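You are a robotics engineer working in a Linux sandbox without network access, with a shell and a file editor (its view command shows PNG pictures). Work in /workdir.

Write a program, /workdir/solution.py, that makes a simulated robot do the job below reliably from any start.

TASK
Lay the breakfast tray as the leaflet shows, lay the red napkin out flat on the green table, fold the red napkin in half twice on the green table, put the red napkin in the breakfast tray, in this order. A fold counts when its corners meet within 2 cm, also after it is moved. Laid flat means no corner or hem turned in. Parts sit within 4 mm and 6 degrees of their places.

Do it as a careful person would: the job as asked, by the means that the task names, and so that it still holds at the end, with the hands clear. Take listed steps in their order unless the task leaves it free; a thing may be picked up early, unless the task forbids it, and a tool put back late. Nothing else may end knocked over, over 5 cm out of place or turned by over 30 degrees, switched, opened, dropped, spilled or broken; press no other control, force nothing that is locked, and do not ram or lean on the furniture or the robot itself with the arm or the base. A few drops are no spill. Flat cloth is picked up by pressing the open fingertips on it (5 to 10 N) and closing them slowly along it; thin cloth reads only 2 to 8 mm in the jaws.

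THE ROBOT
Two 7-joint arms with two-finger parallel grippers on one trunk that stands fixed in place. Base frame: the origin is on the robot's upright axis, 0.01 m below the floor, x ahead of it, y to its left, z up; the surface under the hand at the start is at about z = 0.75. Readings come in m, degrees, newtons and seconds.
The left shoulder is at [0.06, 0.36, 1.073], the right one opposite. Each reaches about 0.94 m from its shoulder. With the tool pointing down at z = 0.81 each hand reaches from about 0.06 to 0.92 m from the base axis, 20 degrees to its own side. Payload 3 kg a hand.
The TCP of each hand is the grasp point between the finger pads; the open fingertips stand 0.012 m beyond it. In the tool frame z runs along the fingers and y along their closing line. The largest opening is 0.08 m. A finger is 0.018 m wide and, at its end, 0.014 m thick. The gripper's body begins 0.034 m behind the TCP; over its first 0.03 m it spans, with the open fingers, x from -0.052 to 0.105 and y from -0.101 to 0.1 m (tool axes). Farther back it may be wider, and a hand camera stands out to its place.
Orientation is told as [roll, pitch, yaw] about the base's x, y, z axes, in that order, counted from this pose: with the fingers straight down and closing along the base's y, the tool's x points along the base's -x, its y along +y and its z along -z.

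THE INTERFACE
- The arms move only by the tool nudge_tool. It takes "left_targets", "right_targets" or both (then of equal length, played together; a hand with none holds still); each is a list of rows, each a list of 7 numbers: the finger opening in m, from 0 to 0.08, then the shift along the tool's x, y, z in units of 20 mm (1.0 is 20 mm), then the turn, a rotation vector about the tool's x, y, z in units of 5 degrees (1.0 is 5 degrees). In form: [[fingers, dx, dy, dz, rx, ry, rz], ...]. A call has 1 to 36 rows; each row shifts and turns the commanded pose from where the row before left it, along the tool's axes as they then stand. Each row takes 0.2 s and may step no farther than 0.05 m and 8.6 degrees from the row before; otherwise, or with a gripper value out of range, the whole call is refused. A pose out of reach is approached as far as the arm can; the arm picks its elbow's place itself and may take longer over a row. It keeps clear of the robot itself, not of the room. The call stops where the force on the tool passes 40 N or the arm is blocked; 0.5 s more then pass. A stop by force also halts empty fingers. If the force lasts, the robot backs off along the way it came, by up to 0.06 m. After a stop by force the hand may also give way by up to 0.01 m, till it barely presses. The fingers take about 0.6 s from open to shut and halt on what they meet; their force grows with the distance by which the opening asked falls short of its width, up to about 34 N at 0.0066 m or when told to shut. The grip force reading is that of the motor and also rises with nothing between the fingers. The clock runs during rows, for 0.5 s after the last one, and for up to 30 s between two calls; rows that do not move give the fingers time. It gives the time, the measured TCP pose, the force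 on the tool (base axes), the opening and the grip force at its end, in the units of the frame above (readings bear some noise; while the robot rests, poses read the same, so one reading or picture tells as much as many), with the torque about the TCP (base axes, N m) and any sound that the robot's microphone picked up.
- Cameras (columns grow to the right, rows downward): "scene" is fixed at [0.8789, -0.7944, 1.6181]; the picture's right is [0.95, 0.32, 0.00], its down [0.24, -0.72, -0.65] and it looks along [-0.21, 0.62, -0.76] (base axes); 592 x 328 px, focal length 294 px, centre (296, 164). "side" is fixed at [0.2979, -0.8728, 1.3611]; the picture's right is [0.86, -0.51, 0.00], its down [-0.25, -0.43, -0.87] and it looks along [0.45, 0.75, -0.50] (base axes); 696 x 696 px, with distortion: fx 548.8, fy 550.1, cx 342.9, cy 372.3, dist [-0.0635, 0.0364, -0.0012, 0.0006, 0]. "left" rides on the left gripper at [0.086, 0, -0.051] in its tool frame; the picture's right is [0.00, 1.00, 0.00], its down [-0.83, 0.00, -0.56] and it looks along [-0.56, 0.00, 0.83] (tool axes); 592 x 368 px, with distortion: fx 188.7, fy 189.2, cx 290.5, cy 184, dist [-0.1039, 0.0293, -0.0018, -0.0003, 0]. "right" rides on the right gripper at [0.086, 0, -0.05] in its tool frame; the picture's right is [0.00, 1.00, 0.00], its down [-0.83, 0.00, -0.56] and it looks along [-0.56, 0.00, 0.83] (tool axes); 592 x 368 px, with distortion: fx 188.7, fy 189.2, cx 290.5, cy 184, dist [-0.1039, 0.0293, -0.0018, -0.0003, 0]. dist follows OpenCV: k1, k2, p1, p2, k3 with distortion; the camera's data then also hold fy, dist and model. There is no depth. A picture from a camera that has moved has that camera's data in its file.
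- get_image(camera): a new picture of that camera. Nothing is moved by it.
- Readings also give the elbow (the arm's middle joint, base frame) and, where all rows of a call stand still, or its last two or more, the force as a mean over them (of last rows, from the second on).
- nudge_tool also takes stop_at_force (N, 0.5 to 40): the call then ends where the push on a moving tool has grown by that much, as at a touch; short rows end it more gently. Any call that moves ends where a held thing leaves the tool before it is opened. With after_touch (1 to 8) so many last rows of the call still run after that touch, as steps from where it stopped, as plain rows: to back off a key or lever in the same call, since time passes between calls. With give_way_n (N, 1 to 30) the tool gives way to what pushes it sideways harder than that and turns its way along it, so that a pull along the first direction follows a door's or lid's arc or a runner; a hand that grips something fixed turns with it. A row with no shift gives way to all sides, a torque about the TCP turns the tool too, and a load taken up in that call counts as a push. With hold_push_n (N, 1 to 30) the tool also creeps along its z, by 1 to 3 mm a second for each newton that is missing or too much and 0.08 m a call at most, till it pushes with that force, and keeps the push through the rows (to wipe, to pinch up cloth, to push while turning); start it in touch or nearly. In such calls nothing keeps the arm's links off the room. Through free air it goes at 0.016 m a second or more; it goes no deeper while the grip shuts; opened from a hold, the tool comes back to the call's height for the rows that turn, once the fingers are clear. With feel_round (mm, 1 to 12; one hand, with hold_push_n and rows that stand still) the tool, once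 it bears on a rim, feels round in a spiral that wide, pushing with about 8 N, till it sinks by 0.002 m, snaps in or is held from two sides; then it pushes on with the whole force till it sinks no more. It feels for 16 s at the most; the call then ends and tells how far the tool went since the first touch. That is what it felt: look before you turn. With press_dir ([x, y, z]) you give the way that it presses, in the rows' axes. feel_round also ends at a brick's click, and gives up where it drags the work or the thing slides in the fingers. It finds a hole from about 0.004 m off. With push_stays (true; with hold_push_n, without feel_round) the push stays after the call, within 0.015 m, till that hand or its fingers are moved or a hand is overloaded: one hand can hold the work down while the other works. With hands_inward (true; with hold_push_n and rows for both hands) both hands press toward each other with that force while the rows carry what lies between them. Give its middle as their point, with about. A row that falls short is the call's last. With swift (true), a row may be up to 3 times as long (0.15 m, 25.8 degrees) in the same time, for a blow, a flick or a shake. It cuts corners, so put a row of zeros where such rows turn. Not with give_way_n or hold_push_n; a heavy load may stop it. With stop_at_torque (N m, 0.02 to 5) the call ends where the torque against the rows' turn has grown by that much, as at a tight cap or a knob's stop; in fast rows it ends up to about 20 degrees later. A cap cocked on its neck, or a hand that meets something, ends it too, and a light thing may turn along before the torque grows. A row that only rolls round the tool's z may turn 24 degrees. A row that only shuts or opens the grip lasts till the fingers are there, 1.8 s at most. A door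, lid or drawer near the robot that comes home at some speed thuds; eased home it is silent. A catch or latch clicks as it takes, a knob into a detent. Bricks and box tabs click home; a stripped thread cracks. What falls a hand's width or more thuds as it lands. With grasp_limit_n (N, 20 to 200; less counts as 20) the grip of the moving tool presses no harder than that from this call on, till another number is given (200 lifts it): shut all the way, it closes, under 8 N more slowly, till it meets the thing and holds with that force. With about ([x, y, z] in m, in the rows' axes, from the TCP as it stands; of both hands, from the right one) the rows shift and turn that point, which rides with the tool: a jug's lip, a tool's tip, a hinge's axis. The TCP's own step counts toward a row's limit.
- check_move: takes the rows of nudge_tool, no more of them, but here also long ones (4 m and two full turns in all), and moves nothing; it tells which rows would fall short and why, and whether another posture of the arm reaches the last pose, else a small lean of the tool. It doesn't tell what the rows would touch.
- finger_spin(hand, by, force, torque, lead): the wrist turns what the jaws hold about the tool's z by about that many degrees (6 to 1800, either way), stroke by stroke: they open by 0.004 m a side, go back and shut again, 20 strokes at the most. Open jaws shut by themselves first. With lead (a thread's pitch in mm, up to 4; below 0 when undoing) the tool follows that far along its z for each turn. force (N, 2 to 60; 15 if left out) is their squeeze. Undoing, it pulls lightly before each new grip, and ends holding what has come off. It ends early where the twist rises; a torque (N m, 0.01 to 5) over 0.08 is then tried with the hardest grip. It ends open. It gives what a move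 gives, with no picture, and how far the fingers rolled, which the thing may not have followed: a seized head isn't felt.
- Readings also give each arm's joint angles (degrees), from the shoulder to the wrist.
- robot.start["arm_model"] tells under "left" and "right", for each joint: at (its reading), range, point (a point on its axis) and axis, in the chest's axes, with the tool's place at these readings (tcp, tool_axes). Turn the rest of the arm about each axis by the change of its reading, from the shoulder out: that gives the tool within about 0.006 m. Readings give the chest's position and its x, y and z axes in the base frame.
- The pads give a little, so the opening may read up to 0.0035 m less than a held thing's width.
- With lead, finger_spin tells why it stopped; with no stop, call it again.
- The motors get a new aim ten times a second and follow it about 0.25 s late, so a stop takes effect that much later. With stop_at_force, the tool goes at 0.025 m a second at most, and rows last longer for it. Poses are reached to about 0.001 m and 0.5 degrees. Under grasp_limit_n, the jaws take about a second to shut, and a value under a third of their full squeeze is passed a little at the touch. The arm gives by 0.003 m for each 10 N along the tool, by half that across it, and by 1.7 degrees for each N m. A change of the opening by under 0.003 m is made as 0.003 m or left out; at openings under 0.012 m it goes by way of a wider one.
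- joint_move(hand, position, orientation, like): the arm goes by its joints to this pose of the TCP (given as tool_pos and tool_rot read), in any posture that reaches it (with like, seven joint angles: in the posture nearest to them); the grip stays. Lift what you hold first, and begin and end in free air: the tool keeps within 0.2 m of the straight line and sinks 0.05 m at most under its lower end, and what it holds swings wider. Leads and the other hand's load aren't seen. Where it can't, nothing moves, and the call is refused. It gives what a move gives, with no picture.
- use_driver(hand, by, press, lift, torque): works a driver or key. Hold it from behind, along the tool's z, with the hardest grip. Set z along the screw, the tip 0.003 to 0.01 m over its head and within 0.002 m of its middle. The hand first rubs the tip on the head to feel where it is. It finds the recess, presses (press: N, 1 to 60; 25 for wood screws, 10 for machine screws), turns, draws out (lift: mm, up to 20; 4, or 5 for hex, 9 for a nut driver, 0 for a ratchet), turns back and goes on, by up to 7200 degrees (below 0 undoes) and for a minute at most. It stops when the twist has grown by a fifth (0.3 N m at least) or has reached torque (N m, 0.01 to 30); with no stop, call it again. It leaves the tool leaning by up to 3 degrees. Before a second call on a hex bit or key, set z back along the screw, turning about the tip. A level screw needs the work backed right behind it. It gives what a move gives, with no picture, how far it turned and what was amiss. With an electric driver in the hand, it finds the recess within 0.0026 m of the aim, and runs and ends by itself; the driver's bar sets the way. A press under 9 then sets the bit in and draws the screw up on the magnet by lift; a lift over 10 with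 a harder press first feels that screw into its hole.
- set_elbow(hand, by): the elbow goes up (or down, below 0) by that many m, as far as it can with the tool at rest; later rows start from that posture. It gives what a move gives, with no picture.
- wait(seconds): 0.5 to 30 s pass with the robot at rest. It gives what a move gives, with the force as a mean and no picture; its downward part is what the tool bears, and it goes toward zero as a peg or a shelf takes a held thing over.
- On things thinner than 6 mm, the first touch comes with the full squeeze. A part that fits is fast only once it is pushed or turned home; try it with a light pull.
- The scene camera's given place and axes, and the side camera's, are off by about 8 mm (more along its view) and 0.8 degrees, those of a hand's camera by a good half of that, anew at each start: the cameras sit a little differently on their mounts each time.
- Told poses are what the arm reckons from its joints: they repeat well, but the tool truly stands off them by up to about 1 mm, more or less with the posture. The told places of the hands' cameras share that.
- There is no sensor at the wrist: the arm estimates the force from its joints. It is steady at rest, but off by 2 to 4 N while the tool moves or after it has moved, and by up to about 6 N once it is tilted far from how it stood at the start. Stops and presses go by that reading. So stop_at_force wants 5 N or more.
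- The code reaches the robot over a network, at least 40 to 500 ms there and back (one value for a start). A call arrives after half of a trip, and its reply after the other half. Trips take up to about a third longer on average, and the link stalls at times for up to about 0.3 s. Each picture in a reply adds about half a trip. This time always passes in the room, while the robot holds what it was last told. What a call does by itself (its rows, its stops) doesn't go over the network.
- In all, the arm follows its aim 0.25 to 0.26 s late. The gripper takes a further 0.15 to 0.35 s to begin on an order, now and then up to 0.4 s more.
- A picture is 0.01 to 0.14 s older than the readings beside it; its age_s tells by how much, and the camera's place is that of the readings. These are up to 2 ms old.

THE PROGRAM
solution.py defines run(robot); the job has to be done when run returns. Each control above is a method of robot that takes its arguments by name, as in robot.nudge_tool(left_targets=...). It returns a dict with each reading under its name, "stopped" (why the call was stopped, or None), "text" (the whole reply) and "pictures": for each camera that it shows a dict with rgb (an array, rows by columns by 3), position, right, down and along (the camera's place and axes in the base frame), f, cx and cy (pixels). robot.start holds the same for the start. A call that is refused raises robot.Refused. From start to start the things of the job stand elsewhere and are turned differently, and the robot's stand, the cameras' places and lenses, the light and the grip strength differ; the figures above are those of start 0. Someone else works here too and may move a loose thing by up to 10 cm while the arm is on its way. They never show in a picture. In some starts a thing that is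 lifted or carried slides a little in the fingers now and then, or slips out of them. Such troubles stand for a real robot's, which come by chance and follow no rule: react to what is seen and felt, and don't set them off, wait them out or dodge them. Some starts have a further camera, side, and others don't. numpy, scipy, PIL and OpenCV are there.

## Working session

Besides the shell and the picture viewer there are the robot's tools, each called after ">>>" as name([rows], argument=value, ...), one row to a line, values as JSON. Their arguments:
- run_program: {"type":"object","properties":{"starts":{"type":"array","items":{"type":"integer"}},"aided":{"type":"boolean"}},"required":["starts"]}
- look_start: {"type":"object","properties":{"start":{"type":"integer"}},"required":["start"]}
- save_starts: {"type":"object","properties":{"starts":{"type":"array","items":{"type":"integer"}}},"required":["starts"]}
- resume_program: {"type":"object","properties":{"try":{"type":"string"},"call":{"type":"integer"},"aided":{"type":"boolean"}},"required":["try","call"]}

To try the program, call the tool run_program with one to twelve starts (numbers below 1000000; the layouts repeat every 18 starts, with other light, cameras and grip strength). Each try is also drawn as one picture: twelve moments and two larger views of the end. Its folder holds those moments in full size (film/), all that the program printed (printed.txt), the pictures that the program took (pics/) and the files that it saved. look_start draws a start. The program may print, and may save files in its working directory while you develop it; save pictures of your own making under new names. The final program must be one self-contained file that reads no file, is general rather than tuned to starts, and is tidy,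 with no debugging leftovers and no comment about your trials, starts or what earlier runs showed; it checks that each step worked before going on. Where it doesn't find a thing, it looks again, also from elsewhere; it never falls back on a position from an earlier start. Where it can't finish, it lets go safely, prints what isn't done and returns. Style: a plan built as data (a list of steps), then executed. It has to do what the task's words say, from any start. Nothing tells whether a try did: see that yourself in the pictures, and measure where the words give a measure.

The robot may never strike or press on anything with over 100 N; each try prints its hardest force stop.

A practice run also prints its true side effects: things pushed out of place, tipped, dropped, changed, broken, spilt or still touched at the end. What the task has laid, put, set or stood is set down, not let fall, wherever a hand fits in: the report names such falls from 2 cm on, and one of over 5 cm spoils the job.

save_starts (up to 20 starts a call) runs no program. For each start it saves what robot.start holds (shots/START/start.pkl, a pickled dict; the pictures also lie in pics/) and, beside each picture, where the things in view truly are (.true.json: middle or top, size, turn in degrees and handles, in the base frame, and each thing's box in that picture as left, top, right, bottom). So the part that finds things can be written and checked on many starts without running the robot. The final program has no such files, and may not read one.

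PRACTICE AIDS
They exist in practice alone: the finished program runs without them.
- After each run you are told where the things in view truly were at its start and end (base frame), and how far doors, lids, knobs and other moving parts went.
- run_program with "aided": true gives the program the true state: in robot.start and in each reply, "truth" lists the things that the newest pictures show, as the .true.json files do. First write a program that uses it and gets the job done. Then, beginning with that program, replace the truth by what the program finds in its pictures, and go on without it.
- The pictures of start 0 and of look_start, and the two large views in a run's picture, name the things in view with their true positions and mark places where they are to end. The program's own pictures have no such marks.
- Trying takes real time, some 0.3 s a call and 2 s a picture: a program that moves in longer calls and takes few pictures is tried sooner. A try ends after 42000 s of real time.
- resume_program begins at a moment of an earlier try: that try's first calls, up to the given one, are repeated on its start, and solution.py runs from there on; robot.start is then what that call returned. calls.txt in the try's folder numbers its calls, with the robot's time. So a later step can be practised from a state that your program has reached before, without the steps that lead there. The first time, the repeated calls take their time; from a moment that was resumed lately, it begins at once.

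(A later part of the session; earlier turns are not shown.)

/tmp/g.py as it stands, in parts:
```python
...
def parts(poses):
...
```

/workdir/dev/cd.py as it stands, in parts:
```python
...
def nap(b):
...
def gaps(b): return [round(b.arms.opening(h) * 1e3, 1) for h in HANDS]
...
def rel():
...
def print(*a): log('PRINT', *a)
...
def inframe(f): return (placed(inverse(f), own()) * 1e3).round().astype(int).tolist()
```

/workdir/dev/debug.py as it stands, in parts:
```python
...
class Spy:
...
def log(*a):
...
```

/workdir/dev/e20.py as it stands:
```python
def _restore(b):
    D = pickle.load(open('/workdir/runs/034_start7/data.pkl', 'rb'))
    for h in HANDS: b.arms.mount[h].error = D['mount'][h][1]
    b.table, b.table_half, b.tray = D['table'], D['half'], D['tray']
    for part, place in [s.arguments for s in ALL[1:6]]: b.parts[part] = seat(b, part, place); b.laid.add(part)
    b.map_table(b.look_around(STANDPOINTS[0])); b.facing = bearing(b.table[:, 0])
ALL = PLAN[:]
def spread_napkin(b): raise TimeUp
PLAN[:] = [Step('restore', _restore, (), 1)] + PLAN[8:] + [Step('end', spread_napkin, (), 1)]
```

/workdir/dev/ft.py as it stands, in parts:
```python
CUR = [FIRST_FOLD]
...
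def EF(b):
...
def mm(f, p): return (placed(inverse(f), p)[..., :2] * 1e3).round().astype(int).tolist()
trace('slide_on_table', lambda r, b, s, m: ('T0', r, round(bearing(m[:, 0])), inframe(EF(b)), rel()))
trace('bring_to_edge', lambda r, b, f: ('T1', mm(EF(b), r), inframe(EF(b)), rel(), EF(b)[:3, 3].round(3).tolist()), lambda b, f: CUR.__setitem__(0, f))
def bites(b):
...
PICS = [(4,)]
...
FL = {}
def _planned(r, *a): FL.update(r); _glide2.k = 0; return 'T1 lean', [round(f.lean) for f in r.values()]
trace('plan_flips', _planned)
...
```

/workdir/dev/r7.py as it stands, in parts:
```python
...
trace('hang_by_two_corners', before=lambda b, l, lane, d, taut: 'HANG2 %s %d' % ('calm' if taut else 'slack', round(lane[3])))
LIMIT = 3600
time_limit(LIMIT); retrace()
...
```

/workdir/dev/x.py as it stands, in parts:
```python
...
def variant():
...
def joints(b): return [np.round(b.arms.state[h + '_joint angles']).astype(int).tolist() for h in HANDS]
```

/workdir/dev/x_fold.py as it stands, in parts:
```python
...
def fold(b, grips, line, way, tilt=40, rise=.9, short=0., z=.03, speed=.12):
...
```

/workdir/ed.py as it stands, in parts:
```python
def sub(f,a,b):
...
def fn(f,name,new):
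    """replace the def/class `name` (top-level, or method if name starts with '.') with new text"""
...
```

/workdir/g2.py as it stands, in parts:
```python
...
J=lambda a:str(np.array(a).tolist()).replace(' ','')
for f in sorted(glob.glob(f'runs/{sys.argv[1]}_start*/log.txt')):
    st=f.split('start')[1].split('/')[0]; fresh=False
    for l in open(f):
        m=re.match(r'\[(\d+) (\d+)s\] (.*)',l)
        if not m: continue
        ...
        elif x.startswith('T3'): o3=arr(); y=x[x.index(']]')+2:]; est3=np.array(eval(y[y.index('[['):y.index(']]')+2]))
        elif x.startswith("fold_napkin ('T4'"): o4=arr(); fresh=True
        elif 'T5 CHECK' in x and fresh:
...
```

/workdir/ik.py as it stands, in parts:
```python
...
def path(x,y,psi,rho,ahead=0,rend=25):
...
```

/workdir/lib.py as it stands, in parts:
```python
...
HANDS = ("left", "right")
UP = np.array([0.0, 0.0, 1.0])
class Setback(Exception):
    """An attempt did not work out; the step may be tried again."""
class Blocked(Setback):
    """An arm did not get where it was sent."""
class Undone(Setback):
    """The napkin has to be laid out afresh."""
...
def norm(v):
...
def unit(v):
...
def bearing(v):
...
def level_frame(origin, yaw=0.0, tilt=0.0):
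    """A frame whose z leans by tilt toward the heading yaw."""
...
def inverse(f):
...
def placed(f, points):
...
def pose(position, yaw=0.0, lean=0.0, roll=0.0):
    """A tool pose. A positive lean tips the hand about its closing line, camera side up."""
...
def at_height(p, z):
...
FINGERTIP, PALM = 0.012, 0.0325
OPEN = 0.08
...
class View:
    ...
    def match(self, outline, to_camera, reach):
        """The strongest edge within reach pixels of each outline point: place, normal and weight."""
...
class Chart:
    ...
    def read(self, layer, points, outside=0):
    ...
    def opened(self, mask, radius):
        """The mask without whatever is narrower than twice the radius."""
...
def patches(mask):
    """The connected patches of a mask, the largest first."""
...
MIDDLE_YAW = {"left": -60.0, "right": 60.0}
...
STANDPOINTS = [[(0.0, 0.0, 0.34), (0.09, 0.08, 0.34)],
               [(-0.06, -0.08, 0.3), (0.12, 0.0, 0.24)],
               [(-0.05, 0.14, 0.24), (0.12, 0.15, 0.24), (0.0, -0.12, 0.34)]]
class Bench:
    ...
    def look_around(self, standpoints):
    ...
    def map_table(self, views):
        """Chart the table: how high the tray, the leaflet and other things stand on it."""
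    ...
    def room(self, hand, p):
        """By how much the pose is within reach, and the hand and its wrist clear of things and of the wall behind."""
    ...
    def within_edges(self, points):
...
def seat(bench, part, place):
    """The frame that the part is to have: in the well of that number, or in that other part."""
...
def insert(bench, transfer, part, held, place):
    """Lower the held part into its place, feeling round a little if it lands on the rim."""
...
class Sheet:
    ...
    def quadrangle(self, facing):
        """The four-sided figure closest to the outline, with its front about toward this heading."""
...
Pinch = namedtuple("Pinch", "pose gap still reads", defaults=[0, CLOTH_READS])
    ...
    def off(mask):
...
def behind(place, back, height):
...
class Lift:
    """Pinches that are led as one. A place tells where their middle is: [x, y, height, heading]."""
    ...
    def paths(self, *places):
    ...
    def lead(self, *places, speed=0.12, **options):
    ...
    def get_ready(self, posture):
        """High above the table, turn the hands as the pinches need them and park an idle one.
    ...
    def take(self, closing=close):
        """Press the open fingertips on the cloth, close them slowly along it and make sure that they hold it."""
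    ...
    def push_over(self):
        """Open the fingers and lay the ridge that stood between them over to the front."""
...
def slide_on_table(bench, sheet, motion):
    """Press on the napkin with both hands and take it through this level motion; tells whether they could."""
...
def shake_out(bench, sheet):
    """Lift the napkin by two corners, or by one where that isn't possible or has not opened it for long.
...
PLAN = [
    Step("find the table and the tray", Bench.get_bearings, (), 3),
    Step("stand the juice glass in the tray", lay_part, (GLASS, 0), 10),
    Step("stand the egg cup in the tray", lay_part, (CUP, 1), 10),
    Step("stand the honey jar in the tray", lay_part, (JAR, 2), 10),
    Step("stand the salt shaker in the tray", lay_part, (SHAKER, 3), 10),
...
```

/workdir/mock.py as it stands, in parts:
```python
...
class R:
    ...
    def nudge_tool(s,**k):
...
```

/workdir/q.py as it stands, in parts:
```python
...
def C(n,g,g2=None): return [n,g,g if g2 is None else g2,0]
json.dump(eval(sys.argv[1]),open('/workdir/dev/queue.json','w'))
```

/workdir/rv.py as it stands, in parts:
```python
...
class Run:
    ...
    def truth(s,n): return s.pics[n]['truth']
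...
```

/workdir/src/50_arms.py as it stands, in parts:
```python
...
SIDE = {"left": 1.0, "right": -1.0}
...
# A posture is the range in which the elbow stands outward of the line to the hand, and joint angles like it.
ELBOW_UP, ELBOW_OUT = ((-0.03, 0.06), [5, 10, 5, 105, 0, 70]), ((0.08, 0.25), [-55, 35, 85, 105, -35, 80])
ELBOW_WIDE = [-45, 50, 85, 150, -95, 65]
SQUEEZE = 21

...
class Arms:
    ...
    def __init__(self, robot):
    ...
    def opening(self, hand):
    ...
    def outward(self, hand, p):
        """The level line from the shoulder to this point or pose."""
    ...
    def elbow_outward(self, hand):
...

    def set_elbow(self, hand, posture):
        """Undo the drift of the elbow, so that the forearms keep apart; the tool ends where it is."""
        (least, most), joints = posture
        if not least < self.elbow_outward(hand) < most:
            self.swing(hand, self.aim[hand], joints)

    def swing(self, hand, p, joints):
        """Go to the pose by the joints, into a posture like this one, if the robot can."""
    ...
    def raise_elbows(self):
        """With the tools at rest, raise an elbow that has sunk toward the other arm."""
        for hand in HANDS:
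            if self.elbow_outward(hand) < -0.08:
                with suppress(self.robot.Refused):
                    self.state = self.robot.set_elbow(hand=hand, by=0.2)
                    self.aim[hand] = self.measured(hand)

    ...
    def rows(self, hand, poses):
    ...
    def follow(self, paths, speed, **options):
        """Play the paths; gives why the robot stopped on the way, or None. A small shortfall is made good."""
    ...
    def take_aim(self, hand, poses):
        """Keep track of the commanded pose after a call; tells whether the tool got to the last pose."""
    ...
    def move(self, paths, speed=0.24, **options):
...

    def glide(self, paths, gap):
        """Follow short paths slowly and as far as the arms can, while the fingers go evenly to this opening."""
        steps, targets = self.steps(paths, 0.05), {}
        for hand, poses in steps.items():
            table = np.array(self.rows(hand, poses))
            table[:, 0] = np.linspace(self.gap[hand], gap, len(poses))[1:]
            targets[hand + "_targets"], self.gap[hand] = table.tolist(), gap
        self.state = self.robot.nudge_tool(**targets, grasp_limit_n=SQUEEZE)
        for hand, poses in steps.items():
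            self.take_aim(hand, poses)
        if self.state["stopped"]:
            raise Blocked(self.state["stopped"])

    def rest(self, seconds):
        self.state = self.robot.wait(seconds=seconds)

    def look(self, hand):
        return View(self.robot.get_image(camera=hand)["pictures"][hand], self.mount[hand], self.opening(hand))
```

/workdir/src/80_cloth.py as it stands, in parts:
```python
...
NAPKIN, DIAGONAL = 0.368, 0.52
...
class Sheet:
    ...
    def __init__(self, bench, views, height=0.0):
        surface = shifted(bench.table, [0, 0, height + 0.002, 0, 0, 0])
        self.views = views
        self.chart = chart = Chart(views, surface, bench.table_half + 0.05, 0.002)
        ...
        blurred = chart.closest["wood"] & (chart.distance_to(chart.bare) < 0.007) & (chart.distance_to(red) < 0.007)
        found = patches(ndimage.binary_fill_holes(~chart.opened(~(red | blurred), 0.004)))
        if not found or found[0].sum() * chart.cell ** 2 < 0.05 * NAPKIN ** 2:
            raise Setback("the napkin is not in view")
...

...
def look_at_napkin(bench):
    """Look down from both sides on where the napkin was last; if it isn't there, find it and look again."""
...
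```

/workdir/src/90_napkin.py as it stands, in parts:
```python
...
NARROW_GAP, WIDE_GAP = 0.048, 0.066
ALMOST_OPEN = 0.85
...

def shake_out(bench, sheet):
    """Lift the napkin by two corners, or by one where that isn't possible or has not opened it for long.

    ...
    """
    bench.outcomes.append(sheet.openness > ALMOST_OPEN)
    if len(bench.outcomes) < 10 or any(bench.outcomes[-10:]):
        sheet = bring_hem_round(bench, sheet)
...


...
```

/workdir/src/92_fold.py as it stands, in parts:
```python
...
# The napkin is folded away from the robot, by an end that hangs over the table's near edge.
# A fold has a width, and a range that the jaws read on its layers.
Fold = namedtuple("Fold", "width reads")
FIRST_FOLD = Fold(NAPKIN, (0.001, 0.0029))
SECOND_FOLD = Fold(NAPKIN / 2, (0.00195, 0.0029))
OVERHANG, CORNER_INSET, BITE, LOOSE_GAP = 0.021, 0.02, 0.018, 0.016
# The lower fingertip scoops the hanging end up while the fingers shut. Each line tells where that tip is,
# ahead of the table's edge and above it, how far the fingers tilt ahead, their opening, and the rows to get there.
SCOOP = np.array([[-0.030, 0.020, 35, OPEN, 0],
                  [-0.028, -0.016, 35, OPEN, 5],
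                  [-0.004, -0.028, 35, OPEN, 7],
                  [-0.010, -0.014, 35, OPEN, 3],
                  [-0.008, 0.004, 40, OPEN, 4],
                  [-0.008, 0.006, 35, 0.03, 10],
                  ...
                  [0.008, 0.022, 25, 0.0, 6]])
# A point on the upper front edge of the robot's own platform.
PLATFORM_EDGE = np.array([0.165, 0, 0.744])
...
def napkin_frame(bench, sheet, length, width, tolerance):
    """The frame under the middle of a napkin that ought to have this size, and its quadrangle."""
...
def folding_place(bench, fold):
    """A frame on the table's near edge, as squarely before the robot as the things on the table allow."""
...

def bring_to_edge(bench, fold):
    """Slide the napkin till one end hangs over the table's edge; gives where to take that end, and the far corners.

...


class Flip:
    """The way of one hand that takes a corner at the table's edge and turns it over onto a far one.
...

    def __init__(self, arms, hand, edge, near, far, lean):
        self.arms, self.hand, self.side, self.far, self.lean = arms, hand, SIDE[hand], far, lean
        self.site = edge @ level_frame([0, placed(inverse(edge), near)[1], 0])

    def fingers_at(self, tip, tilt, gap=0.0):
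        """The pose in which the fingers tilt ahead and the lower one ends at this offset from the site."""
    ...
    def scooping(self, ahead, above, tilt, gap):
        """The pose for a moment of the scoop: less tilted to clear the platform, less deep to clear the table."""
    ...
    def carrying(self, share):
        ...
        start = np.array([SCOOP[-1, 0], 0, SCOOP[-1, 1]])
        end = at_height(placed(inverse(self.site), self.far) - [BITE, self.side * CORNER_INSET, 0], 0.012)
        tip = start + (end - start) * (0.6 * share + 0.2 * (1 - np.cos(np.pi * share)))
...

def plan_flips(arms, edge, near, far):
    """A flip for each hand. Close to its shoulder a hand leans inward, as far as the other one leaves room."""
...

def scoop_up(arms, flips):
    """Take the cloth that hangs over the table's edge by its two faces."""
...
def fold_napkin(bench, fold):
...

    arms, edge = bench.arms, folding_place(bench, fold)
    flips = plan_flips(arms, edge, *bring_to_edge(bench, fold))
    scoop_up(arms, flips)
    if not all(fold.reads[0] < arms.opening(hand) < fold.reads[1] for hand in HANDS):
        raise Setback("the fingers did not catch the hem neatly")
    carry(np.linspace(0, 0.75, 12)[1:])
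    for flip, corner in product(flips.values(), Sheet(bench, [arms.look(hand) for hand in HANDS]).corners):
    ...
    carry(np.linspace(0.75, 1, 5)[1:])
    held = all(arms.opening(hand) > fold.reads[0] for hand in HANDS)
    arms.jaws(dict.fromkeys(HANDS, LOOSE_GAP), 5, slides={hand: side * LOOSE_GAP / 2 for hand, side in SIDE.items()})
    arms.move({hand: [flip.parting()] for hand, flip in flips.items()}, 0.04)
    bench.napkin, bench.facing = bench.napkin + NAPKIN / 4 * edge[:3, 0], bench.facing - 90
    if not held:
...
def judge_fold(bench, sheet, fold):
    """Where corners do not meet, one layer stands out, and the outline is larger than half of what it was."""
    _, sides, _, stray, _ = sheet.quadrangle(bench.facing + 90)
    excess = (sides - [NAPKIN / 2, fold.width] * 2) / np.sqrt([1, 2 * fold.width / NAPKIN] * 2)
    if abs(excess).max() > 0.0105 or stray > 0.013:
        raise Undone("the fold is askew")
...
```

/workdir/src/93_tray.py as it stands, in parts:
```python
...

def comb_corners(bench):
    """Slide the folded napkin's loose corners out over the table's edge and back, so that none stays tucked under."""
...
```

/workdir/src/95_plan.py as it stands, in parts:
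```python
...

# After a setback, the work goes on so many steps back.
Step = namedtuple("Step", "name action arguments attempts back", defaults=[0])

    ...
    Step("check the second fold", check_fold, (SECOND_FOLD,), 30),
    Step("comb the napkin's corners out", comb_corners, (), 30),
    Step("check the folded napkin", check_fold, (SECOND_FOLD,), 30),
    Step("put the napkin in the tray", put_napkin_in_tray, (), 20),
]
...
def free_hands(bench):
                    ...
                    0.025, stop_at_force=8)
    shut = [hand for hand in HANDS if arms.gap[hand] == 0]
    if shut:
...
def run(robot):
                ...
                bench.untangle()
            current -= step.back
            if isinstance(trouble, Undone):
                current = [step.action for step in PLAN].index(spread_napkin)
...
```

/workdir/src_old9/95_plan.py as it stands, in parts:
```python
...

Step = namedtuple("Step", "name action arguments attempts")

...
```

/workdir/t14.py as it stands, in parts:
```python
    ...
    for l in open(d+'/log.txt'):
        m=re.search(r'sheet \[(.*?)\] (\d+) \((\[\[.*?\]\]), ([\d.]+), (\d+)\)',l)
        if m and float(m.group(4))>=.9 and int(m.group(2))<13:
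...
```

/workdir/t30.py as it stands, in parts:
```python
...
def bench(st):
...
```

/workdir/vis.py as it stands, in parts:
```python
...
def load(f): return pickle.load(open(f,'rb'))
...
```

```bash
cd /workdir && cat ed.py && cat > /tmp/e.py <<'E'
import sys; sys.path.insert(0,'/workdir')
from ed import *
A='src/50_arms.py'
sub(A,'''ELBOW_UP, ELBOW_OUT = ((-0.03, 0.06), [5, 10, 5, 105, 0, 70]), ((0.08, 0.25), [-55, 35, 85, 105, -35, 80])
ELBOW_WIDE = [-45, 50, 85, 150, -95, 65]
''','''ELBOW_UP, ELBOW_OUT = ((-0.03, 0.06), [5, 10, 10, 105, 0, 70]), ((0.08, 0.25), [-55, 35, 85, 105, -35, 80])
''')
fn(A,'.set_elbow','''    def set_elbow(self, hand, posture):
        """Undo the drift of the elbow and the upper arm, so that the forearms keep apart; the tool ends where it is."""
        (least, most), joints = posture
        twist = self.state[hand + "_joint angles"][2] - joints[2]
        if abs(twist) > 25 or not least < self.elbow_outward(hand) < most:
            self.swing(hand, self.aim[hand], joints)
''')
fn(A,'.glide','''    def glide(self, paths, gap):
        """Follow short paths slowly and as far as the arms can, while the fingers go evenly to this opening.

        Cloth that gives way between the fingers feels as if it had left them; the hands then go on.
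        """
        steps, targets = self.steps(paths, 0.05), {}
        for hand, poses in steps.items():
            table = np.array(self.rows(hand, poses))
            table[:, 0] = np.linspace(self.gap[hand], gap, len(poses))[1:]
            targets[hand + "_targets"], self.gap[hand] = table.tolist(), gap
        self.state = self.robot.nudge_tool(**targets, grasp_limit_n=SQUEEZE)
        for hand, poses in steps.items():
            self.take_aim(hand, poses)
        if "left the tool" in (self.state["stopped"] or ""):
            self.follow({hand: path[-1:] for hand, path in paths.items()}, 0.02)
        elif self.state["stopped"]:
            raise Blocked(self.state["stopped"])
''')
P='src/95_plan.py'
sub(P,'''# After a setback, the work goes on so many steps back.
Step = namedtuple("Step", "name action arguments attempts back", defaults=[0])''','''Step = namedtuple("Step", "name action arguments attempts")''')
sub(P,'''            current -= step.back
''','')
sub(P,'''    shut = [hand for hand in HANDS if arms.gap[hand] == 0]''','''    shut = [hand for hand in HANDS if arms.gap[hand] <= LOOSE_GAP]''')
C='src/80_cloth.py'
sub(C,'''        found = patches(ndimage.binary_fill_holes(~chart.opened(~(red | blurred), 0.004)))''',
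'''        cloth = (red | blurred) & (bench.within_edges(chart.points) > -0.004)
        found = patches(ndimage.binary_fill_holes(~chart.opened(~cloth, 0.004)))''')
F='src/92_fold.py'
sub(F,'''# A fold has a width, and a range that the jaws read on its layers.
Fold = namedtuple("Fold", "width reads")
FIRST_FOLD = Fold(NAPKIN, (0.001, 0.0029))
SECOND_FOLD = Fold(NAPKIN / 2, (0.00195, 0.0029))
OVERHANG, CORNER_INSET, BITE, LOOSE_GAP = 0.021, 0.02, 0.018, 0.016
''','''# A fold has a width, the least that the jaws read on its layers, for each hand whether it takes a loose corner,
# and a distance by which the fingertips stop short of the far corners.
Fold = namedtuple("Fold", "width reads loose short")
FIRST_FOLD = Fold(NAPKIN, 0.001, np.array([1, 1]), 0.018)
SECOND_FOLD = Fold(NAPKIN / 2, 0.00195, np.array([1, 0]), 0.022)
CORNER_INSET, LOOSE_GAP = 0.02, 0.016
# The holds to try in turn: how far the end hangs over, how much farther in a loose corner is taken,
# and the most that the jaws may read.
Hold = namedtuple("Hold", "overhang inward reads")
HOLDS = [Hold(0.021, 0.0, 0.0029), Hold(0.021, 0.018, 0.0029), Hold(0.015, 0.018, 0.0029), Hold(0.026, 0.01, 0.016)]
''')
sub(F,'''# A point on the upper front edge''','''# Joint angles like those from which an arm scoops: close to its shoulder, and farther off.
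TUCKED_IN, SPREAD_WIDE = [10, 10, 20, 155, -60, 40], [-45, 50, 85, 150, -95, 65]
# A point on the upper front edge''')
fn(F,'bring_to_edge','''def bring_to_edge(bench, fold, overhang, insets):
    """Slide the napkin till one end hangs over the table's edge; gives where to take that end, and the far corners.

    The end is measured while it still lies on the table, and later known by the far corners.
    """
    edge, lengths = folding_place(bench, fold), None
    roomy = folding_place(bench, FIRST_FOLD) @ level_frame([NAPKIN / 2 + 0.04, 0, 0])
    for _ in range(8):
        sheet = look_at_napkin(bench)
        middle, (corners, _, tips, *_) = napkin_frame(bench, sheet, NAPKIN - overhang / 2, fold.width, 0.032)
        far, turn = corners[[0, 3]], bearing((inverse(middle) @ edge)[:, 0])
        if bench.within_edges(corners).min() > 0.008:
            near = tips[1:3] + (insets[:, None] - 0.003) * unit(tips[2:0:-1] - tips[1:3])
            lengths = (sheet.edge[cdist(near, sheet.edge).argmin(axis=1)] - far) @ middle[:3, :3]
        motions = [roomy @ level_frame([abs(left) / 1000, 0, 0], -left) @ inverse(middle)
                   for left in np.array([0, 0.45, 0.7, 1]) * turn if abs(turn - left) < 55]
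        if lengths is not None and abs(turn) < 25:
            near = far + lengths @ middle[:3, :3].T
            if abs(placed(inverse(edge), near)[:, 0] + overhang).max() < 0.005:
                return near, far
            end = level_frame(at_height(near.mean(axis=0), bench.top), bearing(near[0] - near[1]) - 90)
            motions.insert(0, edge @ level_frame([-overhang - 0.002, 0, 0]) @ inverse(end))
        if not any(slide_on_table(bench, sheet, motion) for motion in motions):
            break
    shake_out(bench, look_at_napkin(bench))
    raise Undone("the napkin can't be slid to the table's edge")
''')
sub(F,'''    def __init__(self, arms, hand, edge, near, far, lean):
        self.arms, self.hand, self.side, self.far, self.lean = arms, hand, SIDE[hand], far, lean
''','''    def __init__(self, arms, hand, edge, fold, near, far, inset, lean):
        self.arms, self.hand, self.side, self.far, self.lean = arms, hand, SIDE[hand], far, lean
        self.to_corner = [fold.short, self.side * (inset - 0.002), 0]
''')
sub(F,'''self.far) - [BITE, self.side * CORNER_INSET, 0], 0.012)''','''self.far) - self.to_corner, 0.012)''')
fn(F,'plan_flips','''def plan_flips(bench, fold, hold):
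    """A flip for each hand. Close to its shoulder a hand leans inward, as far as the other one leaves room."""
    arms, edge, insets = bench.arms, folding_place(bench, fold), CORNER_INSET + hold.inward * fold.loose
    near, far = bring_to_edge(bench, fold, hold.overhang, insets)
    leans = np.interp([norm(arms.outward(hand, point)) for hand, point in zip(HANDS, near)], (0.24, 0.4), (30, 0))
    leans -= max(leans.sum() - np.degrees((norm(near[0] - near[1]) - 0.135) / 0.265), 0) / 2
    return {hand: Flip(arms, hand, edge, fold, *details) for hand, *details in zip(HANDS, near, far, insets, leans)}
''')
fn(F,'scoop_up','''def scoop(arms, flips, lines):
    for start, end in zip(lines, lines[1:]):
        moments = np.linspace(start[:4], end[:4], int(end[4]) + 1)[1:]
        arms.glide({hand: [flip.scooping(*moment) for moment in moments] for hand, flip in flips.items()}, end[3])


def take_by_end(bench, fold):
    """Take the napkin's near end by its two faces where it hangs over the table's edge; gives the flips."""
    arms = bench.arms
    for hold in HOLDS:
        flips = plan_flips(bench, fold, hold)
        above = {hand: [flip.fingers_at([0.06, 0.02 * flip.side, 0.13], 15, OPEN)] for hand, flip in flips.items()}
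        arms.move(above)
        for hand, flip in flips.items():
            arms.swing(hand, arms.aim[hand], SPREAD_WIDE if norm(arms.outward(hand, flip.site[:, 3])) > 0.35 else TUCKED_IN)
        arms.move({hand: [flip.scooping(*SCOOP[0, :4])] for hand, flip in flips.items()}, 0.12)
        scoop(arms, flips, SCOOP)
        if all(fold.reads < arms.opening(hand) < hold.reads for hand in HANDS):
            return flips
        scoop(arms, flips, SCOOP[[-1, 5, 4, 0]])
        arms.move(above)
    shake_out(bench, look_at_napkin(bench))
    raise Undone("the fingers did not catch the hem neatly")
''')
sub(F,'[[-0.030, 0.020, 35, OPEN, 0],','[[-0.030, 0.020, 35, OPEN, 5],')
sub(F,'''    arms, edge = bench.arms, folding_place(bench, fold)
    flips = plan_flips(arms, edge, *bring_to_edge(bench, fold))
    scoop_up(arms, flips)
    if not all(fold.reads[0] < arms.opening(hand) < fold.reads[1] for hand in HANDS):
        raise Setback("the fingers did not catch the hem neatly")
''','''    arms, flips = bench.arms, take_by_end(bench, fold)
''')
sub(F,'arms.opening(hand) > fold.reads[0] for','arms.opening(hand) > fold.reads for')
sub(F,'NAPKIN / 4 * edge[:3, 0], bench.facing - 90','NAPKIN / 4 * bench.table[:3, 0], bench.facing - 90')
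E
python /tmp/e.py; grep -n "bring_to_edge ('T1'\|T1 lean" runs/142_start102/log.txt runs/142_start91/log.txt runs/142_start100/log.txt| cut -c1-90 | head -50; awk -F'[[ ]' '$2+0>=885 && $2+0<=908' runs/142_start102/log.txt | cut -c1-150; cat q.py sp.py
```

```text
def sub(f,a,b):
    s=open(f).read(); assert s.count(a)==1,(f,a,s.count(a)); open(f,'w').write(s.replace(a,b))
def fn(f,name,new):
    """replace the def/class `name` (top-level, or method if name starts with '.') with new text"""
    import ast
    s=open(f).read(); L=s.split('\n'); t=ast.parse(s)
    nodes=[n for n in (ast.walk(t) if name[0]=='.' else t.body) if getattr(n,'name',None)==name.lstrip('.') and isinstance(n,(ast.FunctionDef,ast.ClassDef)) and (n.col_offset>0)==(name[0]=='.')]
    assert len(nodes)==1,(name,len(nodes)); n=nodes[0]
    if new.strip(): L[n.lineno-1:n.end_lineno]=new.strip('\n').split('\n')
    else:
        e=n.end_lineno
        while e<len(L) and not L[e].strip(): e+=1
        L[n.lineno-1:e]=[]
    open(f,'w').write('\n'.join(L))
runs/142_start102/log.txt:247:[920 2054s] bring_to_edge ('T1', [[[-21, 162], [-21, -166]],
runs/142_start102/log.txt:248:[920 2054s] plan_flips ('T1 lean', [23, 19])
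runs/142_start102/log.txt:259:[963 2130s] bring_to_edge ('T1', [[[-19, 166], [-20, -166]],
runs/142_start102/log.txt:260:[963 2130s] plan_flips ('T1 lean', [23, 19])
runs/142_start102/log.txt:270:[999 2211s] bring_to_edge ('T1', [[[-19, 166], [-20, -167]],
runs/142_start102/log.txt:271:[999 2211s] plan_flips ('T1 lean', [23, 20])
runs/142_start102/log.txt:281:[1035 2290s] bring_to_edge ('T1', [[[-19, 165], [-20, -166]]
runs/142_start102/log.txt:282:[1035 2290s] plan_flips ('T1 lean', [23, 19])
runs/142_start102/log.txt:292:[1071 2369s] bring_to_edge ('T1', [[[-17, 166], [-19, -168]]
runs/142_start102/log.txt:293:[1071 2369s] plan_flips ('T1 lean', [23, 20])
runs/142_start102/log.txt:303:[1107 2448s] bring_to_edge ('T1', [[[-19, 166], [-19, -167]]
runs/142_start102/log.txt:304:[1107 2448s] plan_flips ('T1 lean', [23, 19])
runs/142_start102/log.txt:314:[1143 2528s] bring_to_edge ('T1', [[[-18, 168], [-20, -169]]
runs/142_start102/log.txt:315:[1143 2528s] plan_flips ('T1 lean', [24, 20])
runs/142_start102/log.txt:325:[1179 2608s] bring_to_edge ('T1', [[[-18, 166], [-20, -168]]
runs/142_start102/log.txt:326:[1179 2608s] plan_flips ('T1 lean', [23, 20])
runs/142_start102/log.txt:337:[1222 2682s] bring_to_edge ('T1', [[[-19, 166], [-18, -167]]
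runs/142_start102/log.txt:338:[1222 2682s] plan_flips ('T1 lean', [24, 19])
runs/142_start91/log.txt:186:[707 1498s] bring_to_edge ('T1', [[[-22, 170], [-17, -162]], 
runs/142_start91/log.txt:187:[707 1498s] plan_flips ('T1 lean', [30, 3])
runs/142_start91/log.txt:205:[771 1614s] bring_to_edge ('T1', [[[-25, 74], [-21, -68]], [[
runs/142_start91/log.txt:206:[771 1614s] plan_flips ('T1 lean', [2, -1])
runs/142_start91/log.txt:217:[815 1692s] bring_to_edge ('T1', [[[-22, 74], [-16, -65]], [[
runs/142_start91/log.txt:218:[815 1692s] plan_flips ('T1 lean', [3, -2])
runs/142_start91/log.txt:229:[859 1770s] bring_to_edge ('T1', [[[-23, 72], [-21, -66]], [[
runs/142_start91/log.txt:230:[859 1770s] plan_flips ('T1 lean', [2, -1])
runs/142_start91/log.txt:243:[914 1866s] bring_to_edge ('T1', [[[-23, 70], [-23, -69]], [[
runs/142_start91/log.txt:244:[914 1866s] plan_flips ('T1 lean', [1, -1])
runs/142_start91/log.txt:255:[958 1941s] bring_to_edge ('T1', [[[-24, 70], [-18, -64]], [[
runs/142_start91/log.txt:256:[958 1941s] plan_flips ('T1 lean', [2, -2])
runs/142_start91/log.txt:267:[1002 2015s] bring_to_edge ('T1', [[[-23, 75], [-17, -64]], [
runs/142_start91/log.txt:268:[1002 2015s] plan_flips ('T1 lean', [3, -2])
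runs/142_start91/log.txt:279:[1046 2090s] bring_to_edge ('T1', [[[-23, 73], [-16, -65]], [
runs/142_start91/log.txt:280:[1046 2090s] plan_flips ('T1 lean', [2, -2])
runs/142_start91/log.txt:291:[1090 2166s] bring_to_edge ('T1', [[[-23, 76], [-18, -64]], [
runs/142_start91/log.txt:292:[1090 2166s] plan_flips ('T1 lean', [3, -2])
runs/142_start100/log.txt:85:[336 689s] bring_to_edge ('T1', [[[-19, 158], [-20, -159]], [
runs/142_start100/log.txt:86:[336 689s] plan_flips ('T1 lean', [19, 20])
runs/142_start100/log.txt:107:[395 807s] bring_to_edge ('T1', [[[-18, 165], [-18, -164]], 
runs/142_start100/log.txt:108:[395 807s] plan_flips ('T1 lean', [21, 21])
runs/142_start100/log.txt:129:[453 926s] bring_to_edge ('T1', [[[-17, 165], [-18, -165]], 
runs/142_start100/log.txt:130:[453 926s] plan_flips ('T1 lean', [21, 21])
runs/142_start100/log.txt:151:[511 1042s] bring_to_edge ('T1', [[[-17, 167], [-18, -165]],
runs/142_start100/log.txt:152:[511 1042s] plan_flips ('T1 lean', [21, 21])
runs/142_start100/log.txt:173:[569 1158s] bring_to_edge ('T1', [[[-18, 165], [-17, -164]],
runs/142_start100/log.txt:174:[569 1158s] plan_flips ('T1 lean', [21, 21])
runs/142_start100/log.txt:195:[627 1275s] bring_to_edge ('T1', [[[-17, 167], [-18, -163]],
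runs/142_start100/log.txt:196:[627 1275s] plan_flips ('T1 lean', [21, 21])
runs/142_start100/log.txt:216:[686 1393s] bring_to_edge ('T1', [[[-18, 166], [-18, -164]],
runs/142_start100/log.txt:217:[686 1393s] plan_flips ('T1 lean', [21, 21])
[885 1984s] sheet [373 361 371 373] 7 ([[217, 229, 1], [35, -91, 1], [-285, 94, 5], [-101, 410, 1]], 0.99, 10)
[894 2007s] pull_taut (True, 10, [368, 521, 370, 371, 525, 370])
[897 2011s] sheet [377 368 371 371] 6 ([[217, 231, 1], [35, -89, 1], [-286, 97, 6], [-101, 418, 1]], 1.0, 8)
[897 2011s] spread_napkin ('FLAT', ([[217, 231, 1], [35, -89, 1], [-286, 97, 6], [-101, 418, 1]], 1.0, 8))
[897 2011s] bring_to_edge > None
[900 2014s] sheet [377 368 371 371] 5 ([[217, 231, 1], [35, -89, 1], [-286, 97, 6], [-101, 418, 1]], 1.0, 8)
[907 2034s] slide_on_table ('T0', True, 30, [[410, 187, 1], [414, -180, 1], [43, -182, 6], [43, 188, 1]], [367, 520, 367, 371, 522, 370])
"""q.py 'python list of variants' -> dev/queue.json"""
import json,sys
N=None
def P(n=7): return [n,N,N,0]
def C(n,g,g2=None): return [n,g,g if g2 is None else g2,0]
json.dump(eval(sys.argv[1]),open('/workdir/dev/queue.json','w'))
"""sp.py cols scale RUN_start a b [RUN_start a b ...]: shots between calls"""
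import sys,glob,cv2,numpy as np
from mont import mont
ims=[]; A=sys.argv[3:]
for d,a,b in zip(A[::3],A[1::3],A[2::3]):
    for f in sorted(glob.glob(f'runs/{d}/shot_*.png')):
        n=int(f[-8:-4])
        if int(a)<=n<=int(b):
            im=cv2.imread(f)[...,::-1].copy(); cv2.putText(im,f'{d.split("start")[1]}:{n}',(4,22),0,.7,(255,255,0),2); ims.append(im)
mont(ims,'pics/a.png',int(sys.argv[1]),float(sys.argv[2]))
```

```bash
cd /workdir && cat > /tmp/e.py <<'E'
import sys; sys.path.insert(0,'/workdir')
from ed import *
sub('dev/ft.py',"lambda r, b, f: ('T1', mm(EF(b), r), inframe(EF(b)), rel(), EF(b)[:3, 3].round(3).tolist()), lambda b, f: CUR","lambda r, b, f, *a: ('T1', mm(EF(b), r), inframe(EF(b)), rel(), EF(b)[:3, 3].round(3).tolist()), lambda b, f, *a: CUR")
sub('dev/ft.py',"return 'T1 lean', [round(f.lean) for f in r.values()]","return 'T1 lean', [round(f.lean) for f in r.values()], tuple(a[2])")
E
python /tmp/e.py; cat > dev/e23.py <<'E'
V = {}
def _restore(b):
    V.update(variant())
    D = pickle.load(open(f'/workdir/runs/{V["src"]}/data.pkl', 'rb'))
    for h in HANDS: b.arms.mount[h].error = D['mount'][h][1]
    b.table, b.table_half, b.tray = D['table'], D['half'], D['tray']
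    for part, place in [s.arguments for s in ALL[1:6]]: b.parts[part] = seat(b, part, place); b.laid.add(part)
    b.map_table(b.look_around(STANDPOINTS[0])); b.facing = bearing(b.table[:, 0]) - 90 * (V['fold'] - 1)
    log('T1 state', nap(b))
    if abs(Spy.me.truth['red napkin']['lies_open'] - 1 / V['fold']) > .08: raise TimeUp
    PLAN[2:2] = ALL[6 + 2 * V['fold']:]
def _scoops(b):
    arms, fold, keep = b.arms, (FIRST_FOLD, SECOND_FOLD)[V['fold'] - 1], SCOOP
    for over, inward, path in V['tests']:
        S = np.array(PATHS[path]); log('T1 TEST', over, inward, path)
        flips = plan_flips(b, fold, Hold(over, inward, 1))
        above = {hand: [flip.fingers_at([0.06, 0.02 * flip.side, 0.13], 15, OPEN)] for hand, flip in flips.items()}
        arms.move(above)
        for hand, flip in flips.items(): arms.swing(hand, arms.aim[hand], SPREAD_WIDE if norm(arms.outward(hand, flip.site[:, 3])) > 0.35 else TUCKED_IN)
        arms.move({hand: [flip.scooping(*S[0, :4])] for hand, flip in flips.items()}, 0.12)
        PICS[0] = (len(S) - 4,)
        scoop(arms, flips, S); scoop(arms, flips, S[[-1, -3, -4, 0]]); arms.move(above)
    PICS[0] = (len(SCOOP) - 4,)
    if V.get('stop'): raise TimeUp
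PATHS = {0: SCOOP,
         1: [[-.03, .02, 35, OPEN, 5], [-.028, -.016, 35, OPEN, 5], [-.003, -.028, 35, OPEN, 7], [-.004, -.019, 35, OPEN, 2], [-.013, -.010, 38, OPEN, 3], [-.013, .004, 40, OPEN, 3], [-.011, .006, 35, .03, 10], [-.004, .014, 30, .014, 6], [.008, .022, 25, 0, 6]]}
ALL = PLAN[:]
def spread_napkin(b): raise TimeUp
PLAN[:] = [Step('restore', _restore, (), 1), Step('scoops', _scoops, (), 1), Step('end', spread_napkin, (), 1)]
E
grep -n "FLAT\|T5 CHECK" runs/142_start100/log.txt runs/142_start91/log.txt | cut -c1-120
./build.sh dev/debug.py dev/cd.py dev/x.py dev/ft.py dev/r7.py dev/e23.py; sed -i 's/^LIMIT = 3600/LIMIT = 6000/' dev/r7.py; ./build.sh dev/debug.py dev/cd.py dev/x.py dev/ft.py dev/r7.py dev/e23.py
python q.py "[dict(src='142_start102',fold=1,tests=[[.021,0,0],[.021,.018,0],[.021,0,1],[.015,.018,0],[.027,.008,0]])]"
```

```text
runs/142_start100/log.txt:78:[313 645s] spread_napkin ('FLAT', ([[-134, 406, 2], [-301, 80, 1], [20, -88, 0], [191, 227,
runs/142_start91/log.txt:181:[693 1471s] spread_napkin ('FLAT', ([[201, 298, 1], [58, -44, 9], [-278, 99, 1], [-133, 436
runs/142_start91/log.txt:195:[736 1540s] T5 CHECK 1 True [183 374 185 372] 4 [4 4 3 6] [[362, 186], [179, 195], [173, -1
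```

>>> resume_program(try="142_start102", call=897, aided=true)

```text
start 102: the program ran to its end; ended at 2039 s after 9 calls; force stops 16, the hardest at 66 N; side effects: none; picture: runs/143_start102/film.png
truly, at the start (base frame, m): blue juice glass middle [0.415, 0.173, 0.78], turned 135.0 degrees; white egg cup middle [0.519, 0.329, 0.765], turned 177.0 degrees; small honey jar middle [0.582, 0.158, 0.762], turned 178.0 degrees; salt shaker middle [0.358, 0.264, 0.771], turned 96.0 degrees; white egg middle [0.713, 0.264, 0.759], turned -61.0 degrees; red napkin middle [0.472, 0.002, 0.76], its own corners [[0.479, 0.105, 0.75], [0.388, 0.028, 0.743], [0.431, -0.035, 0.777], [0.567, 0.044, 0.746]], 24% lying open; green table top [0.615, -0.044, 0.74], turned -86.0 degrees; breakfast tray top [0.452, -0.38, 0.745], turned -86.0 degrees; egg rest middle [0.338, 0.349, 0.746], turned -86.0 degrees; breakfast tray middle [0.486, -0.378, 0.748], turned -86.0 degrees; breakfast tray leaflet middle [0.82, -0.263, 0.872], turned -85.0 degrees
truly, at the end (base frame, m): blue juice glass middle [0.615, -0.358, 0.786], turned 133.0 degrees; white egg cup middle [0.616, -0.417, 0.771], turned 68.0 degrees; small honey jar middle [0.617, -0.474, 0.768], turned -140.0 degrees; salt shaker middle [0.617, -0.526, 0.777], turned 139.0 degrees; white egg middle [0.616, -0.417, 0.81], turned -167.0 degrees; red napkin middle [0.453, 0.029, 0.754], its own corners [[0.488, -0.001, 0.75], [0.428, 0.01, 0.755], [0.623, -0.096, 0.74], [0.367, 0.134, 0.758]], 22% lying open; green table top [0.615, -0.044, 0.74], turned -86.0 degrees; breakfast tray top [0.462, -0.442, 0.745], turned -89.0 degrees; breakfast tray leaflet middle [0.82, -0.263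, 0.872], turned -85.0 degrees; breakfast tray middle [0.496, -0.441, 0.748], turned -89.0 degrees; egg rest middle [0.338, 0.349, 0.746], turned -86.0 degrees
```

```bash
cd /workdir; cat > g5.py <<'E'
"""g5.py RUN: movement of low and top corners: scoop, carry, release, settling"""
import re,glob,sys,numpy as np
J=lambda a:str(np.array(a).tolist()).replace(' ','').replace('],[',' ').strip('[]')
for f in sorted(glob.glob(f'runs/{sys.argv[1]}_start*/log.txt')):
    st=f.split('start')[1].split('/')[0]
    for l in open(f):
        m=re.match(r'\[(\d+) (\d+)s\] (.*)',l)
        if not m: continue
        n,t,x=m.groups(); arr=lambda:np.array(eval(x[x.index('[['):x.index(']]')+2]))
        if x.startswith("bring_to_edge ('T1'"):
            d=eval(x[14:]); o=np.array(d[2]); near=np.flatnonzero(o[:,0]<100); near=near[np.argsort(-o[near,1])]; far=np.flatnonzero(o[:,0]>100); far=far[np.argsort(-o[far,1])]
        elif x.startswith('T2'): o2=arr()
        elif x.startswith('T3'): o3=arr(); bite=eval(re.findall(r'\[\[.*?\]\]',x)[2])
        elif x.startswith("fold_napkin ('T4'"):
            o4=arr(); F=1+(abs(o[near[0],1]-o[near[1],1])<100)
            print(st,n,'F%d'%F,'low: scoop',J((o2-o)[far,:2]),'| carry',J((o3-o2)[far,:2]),'| part',J((o4-o3)[far,:2]),'| top part',J((o4-o3)[near]),'| bite',J(np.array(bite)[:3-F,[0,2]]),'| end',J(o4[near]-o4[far]))
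E
python g5.py 142
```

```text
101 905 F1 low: scoop 1,0 0,0 | carry 1,-2 16,1 | part 0,0 5,-8 | top part 18,5,-26 28,0,-21 | bite 21,6 14,19 | end -5,7,-1 5,1,2
101 969 F2 low: scoop 0,0 0,0 | carry 6,0 7,0 | part 4,1 7,6 | top part 25,-1,-13 38,-3,-24 | bite 13,20 | end 4,4,5 13,-7,8
103 1623 F1 low: scoop 0,0 0,0 | carry 3,0 0,1 | part 1,0 1,-1 | top part 18,2,-25 19,-5,-20 | bite 21,8 9,18 | end -5,-1,1 2,4,-2
106 725 F1 low: scoop 0,0 -1,-1 | carry 4,-4 18,-6 | part 1,0 0,1 | top part 17,3,-24 31,-3,-19 | bite 15,10 19,13 | end -9,0,1 -3,17,12
106 822 F2 low: scoop 0,0 0,0 | carry 7,0 13,3 | part 0,0 1,0 | top part 30,2,-17 35,8,-34 | bite 8,16 | end 6,-9,12 22,-16,-1
90 609 F1 low: scoop 0,0 0,0 | carry 2,0 1,1 | part 1,0 0,-1 | top part 17,1,-24 17,2,-13 | bite 19,13 20,7 | end -6,-2,3 -2,0,4
90 1073 F1 low: scoop -8,4 0,1 | carry 18,-1 1,2 | part 32,-8 -4,-2 | top part 34,-6,3 14,1,-24 | bite 16,2 23,14 | end -33,-2,18 -3,-7,-1
90 1134 F2 low: scoop 0,0 0,0 | carry -1,0 1,-1 | part 1,0 1,0 | top part 25,0,-22 28,2,-24 | bite 18,17 | end 15,-3,8 10,1,8
91 732 F1 low: scoop 0,0 0,0 | carry 11,-1 2,-2 | part 1,1 3,-1 | top part 23,4,-24 23,-5,-23 | bite 24,5 8,18 | end 0,3,5 4,14,0
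93 459 F1 low: scoop 0,0 0,0 | carry 10,3 3,0 | part 2,1 3,1 | top part 32,4,-32 26,-6,-24 | bite 19,21 19,10 | end 1,-1,0 5,5,2
93 523 F2 low: scoop 0,0 0,0 | carry 15,5 12,5 | part 1,-2 1,-1 | top part 35,5,-24 23,2,-19 | bite 12,22 | end 7,-8,8 -8,-5,7
95 578 F1 low: scoop -2,1 0,0 | carry 13,-5 -1,-1 | part -1,2 2,-2 | top part 33,2,-35 18,-3,-22 | bite 14,19 17,9 | end 3,-8,0 1,6,-1
95 639 F2 low: scoop 0,0 0,0 | carry 5,-2 1,0 | part -1,1 0,1 | top part 19,2,-21 18,2,-18 | bite 20,13 | end 2,1,2 -2,0,7
98 684 F1 low: scoop 0,0 0,0 | carry 5,-4 2,-1 | part 0,0 -1,0 | top part 16,2,-26 21,-2,-26 | bite 24,7 20,12 | end -4,2,0 0,4,1
98 749 F2 low: scoop 0,0 0,0 | carry 12,-1 14,-2 | part 1,0 0,-1 | top part 25,0,-18 33,1,-25 | bite 12,22 | end -6,-2,10 5,-5,9
98 930 F1 low: scoop 0,0 0,0 | carry 12,1 1,2 | part 2,0 3,-4 | top part 33,10,-33 17,-4,-16 | bite 7,21 16,13 | end 3,-16,1 5,1,3
98 994 F2 low: scoop 0,0 0,0 | carry -4,1 -3,2 | part 3,0 3,1 | top part 21,4,-22 24,4,-25 | bite 19,15 | end 10,-1,2 10,2,3
```

```bash
cd /workdir && cat > /tmp/e.py <<'E'
import sys; sys.path.insert(0,'/workdir')
from ed import *
F='src/92_fold.py'; T='src/93_tray.py'; P='src/95_plan.py'; N='src/90_napkin.py'
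sub(F,'np.array([1, 1]), 0.018)','np.array([1, 1]), 0.019)')
sub(F,'np.array([1, 0]), 0.022)','np.array([1, 0]), 0.026)')
sub(F,'''    _, sides, _, stray, _ = sheet.quadrangle(bench.facing + 90)''','''    _, sides, _, stray, bluntness = sheet.quadrangle(bench.facing + 90)''')
sub(F,'''or stray > 0.013:''','''or max(stray, *bluntness) > 0.013:''')
fn(T,'comb_corners','')
sub(P,'''    Step("comb the napkin's corners out", comb_corners, (), 30),
    Step("check the folded napkin", check_fold, (SECOND_FOLD,), 30),
''','')
sub(N,'''def shake_out(bench, sheet):''','''def take_off_tray(bench, sheet):
    """Pinch the napkin in its middle, well away from the tray's rim, and bring it to the open table."""
    goal = placed(folding_place(bench, FIRST_FOLD), [NAPKIN / 2 + 0.08, 0, 0])
    way = bearing(goal - sheet.middle)
    lift = Lift(bench, {"right": Pinch(pose(sheet.middle + UP * FINGERTIP, MIDDLE_YAW["right"]), WIDE_GAP)}, way)
    lift.get_ready(ELBOW_OUT)
    lift.take()
    end = np.r_[goal[:2], 0.05, way]
    lift.lead(behind(lift.place, -0.04, 0.15), behind(end, 0.15, 0.2), end, speed=0.08)
    lift.push_over()
    bench.napkin = goal


def shake_out(bench, sheet):''')
sub(N,'''    bench.outcomes.append(sheet.openness > ALMOST_OPEN)
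''','''    if bench.chart.read(bench.on_tray, sheet.middle):
        return take_off_tray(bench, sheet)
    bench.outcomes.append(sheet.openness > ALMOST_OPEN)
''')
E
python /tmp/e.py; cat > dev/e24.py <<'E'
P1 = [[-.03, .02, 35, OPEN, 5], [-.028, -.016, 35, OPEN, 5], [-.003, -.028, 35, OPEN, 7], [-.004, -.019, 35, OPEN, 2], [-.013, -.010, 38, OPEN, 3], [-.013, .004, 40, OPEN, 3], [-.011, .006, 35, .03, 10], [-.004, .014, 30, .014, 6], [.008, .022, 25, 0, 6]]
PATHS = {0: SCOOP, 1: P1}
TESTS = {f.width: [(.021, .012, 0), (.021, 0, 1), (.016, .012, 0), (.026, .012, 1)] for f in (FIRST_FOLD, SECOND_FOLD)}
_tbe = take_by_end
def take_by_end(b, fold):
    arms = b.arms
    while TESTS[fold.width]:
        over, inward, path = TESTS[fold.width].pop(0)
        S = np.array(PATHS[path]); log('T1 TEST', over, inward, path)
        flips = plan_flips(b, fold, Hold(over, inward, path))
        above = {hand: [flip.fingers_at([0.06, 0.02 * flip.side, 0.13], 15, OPEN)] for hand, flip in flips.items()}
        arms.move(above)
        for hand, flip in flips.items(): arms.swing(hand, arms.aim[hand], SPREAD_WIDE if norm(arms.outward(hand, flip.site[:, 3])) > 0.35 else TUCKED_IN)
        arms.move({hand: [flip.scooping(*S[0, :4])] for hand, flip in flips.items()}, 0.12)
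        PICS[0] = (len(S) - 4,)
        scoop(arms, flips, S); scoop(arms, flips, S[[-1, -3, -4, 0]]); arms.move(above)
    PICS[0] = (len(SCOOP) - 4,)
    return _tbe(b, fold)
_pair = pair
def pair(b, off=0):
    if off == 0 and max(gaps(b)) > 2.9: _pair(b, off)
E
sed -i 's/^LIMIT = 6000/LIMIT = 3800/' dev/r7.py; ./build.sh dev/debug.py dev/cd.py dev/x.py dev/ft.py dev/e24.py dev/r6.py dev/e20.py
```

```text
(no output)
```

>>> resume_program(try="034_start7", call=305, aided=true)

```text
start 7: the program ran to its end; ended at 1478 s after 476 calls; force stops 1, the hardest at 40 N; side effects: none; picture: runs/144_start7/film.png
truly, at the start (base frame, m): blue juice glass middle [0.682, 0.247, 0.79], turned -34.0 degrees; white egg cup middle [0.599, 0.129, 0.775], turned 44.0 degrees; small honey jar middle [0.743, 0.006, 0.772], turned -94.0 degrees; salt shaker middle [0.455, 0.145, 0.781], turned -88.0 degrees; white egg middle [0.517, 0.248, 0.768], turned 46.0 degrees; red napkin middle [0.606, -0.141, 0.769], its own corners [[0.62, -0.041, 0.756], [0.515, -0.115, 0.753], [0.532, -0.257, 0.749], [0.705, -0.144, 0.749]], 31% lying open; green table top [0.658, -0.129, 0.749], turned -88.0 degrees; breakfast tray top [0.488, -0.461, 0.755], turned -88.0 degrees; egg rest middle [0.391, 0.27, 0.756], turned -88.0 degrees; breakfast tray middle [0.522, -0.46, 0.758], turned -88.0 degrees
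truly, at the end (base frame, m): blue juice glass middle [0.638, -0.375, 0.796], turned -35.0 degrees; white egg cup middle [0.641, -0.434, 0.781], turned -61.0 degrees; small honey jar middle [0.644, -0.491, 0.778], turned -49.0 degrees; salt shaker middle [0.646, -0.544, 0.787], turned -43.0 degrees; white egg middle [0.641, -0.434, 0.819], turned -148.0 degrees; red napkin middle [0.487, -0.461, 0.758], its own corners [[0.393, -0.374, 0.756], [0.395, -0.384, 0.76], [0.395, -0.382, 0.761], [0.389, -0.372, 0.755]], 26% lying open; green table top [0.658, -0.129, 0.749], turned -88.0 degrees; breakfast tray top [0.488, -0.462, 0.755], turned -88.0 degrees; breakfast tray middle [0.522, -0.46, 0.758], turned -88.0 degrees; breakfast tray leaflet middle [0.874, -0.341, 0.881], turned -84.0 degrees; egg rest middle [0.391, 0.27, 0.756], turned -88.0 degrees
```

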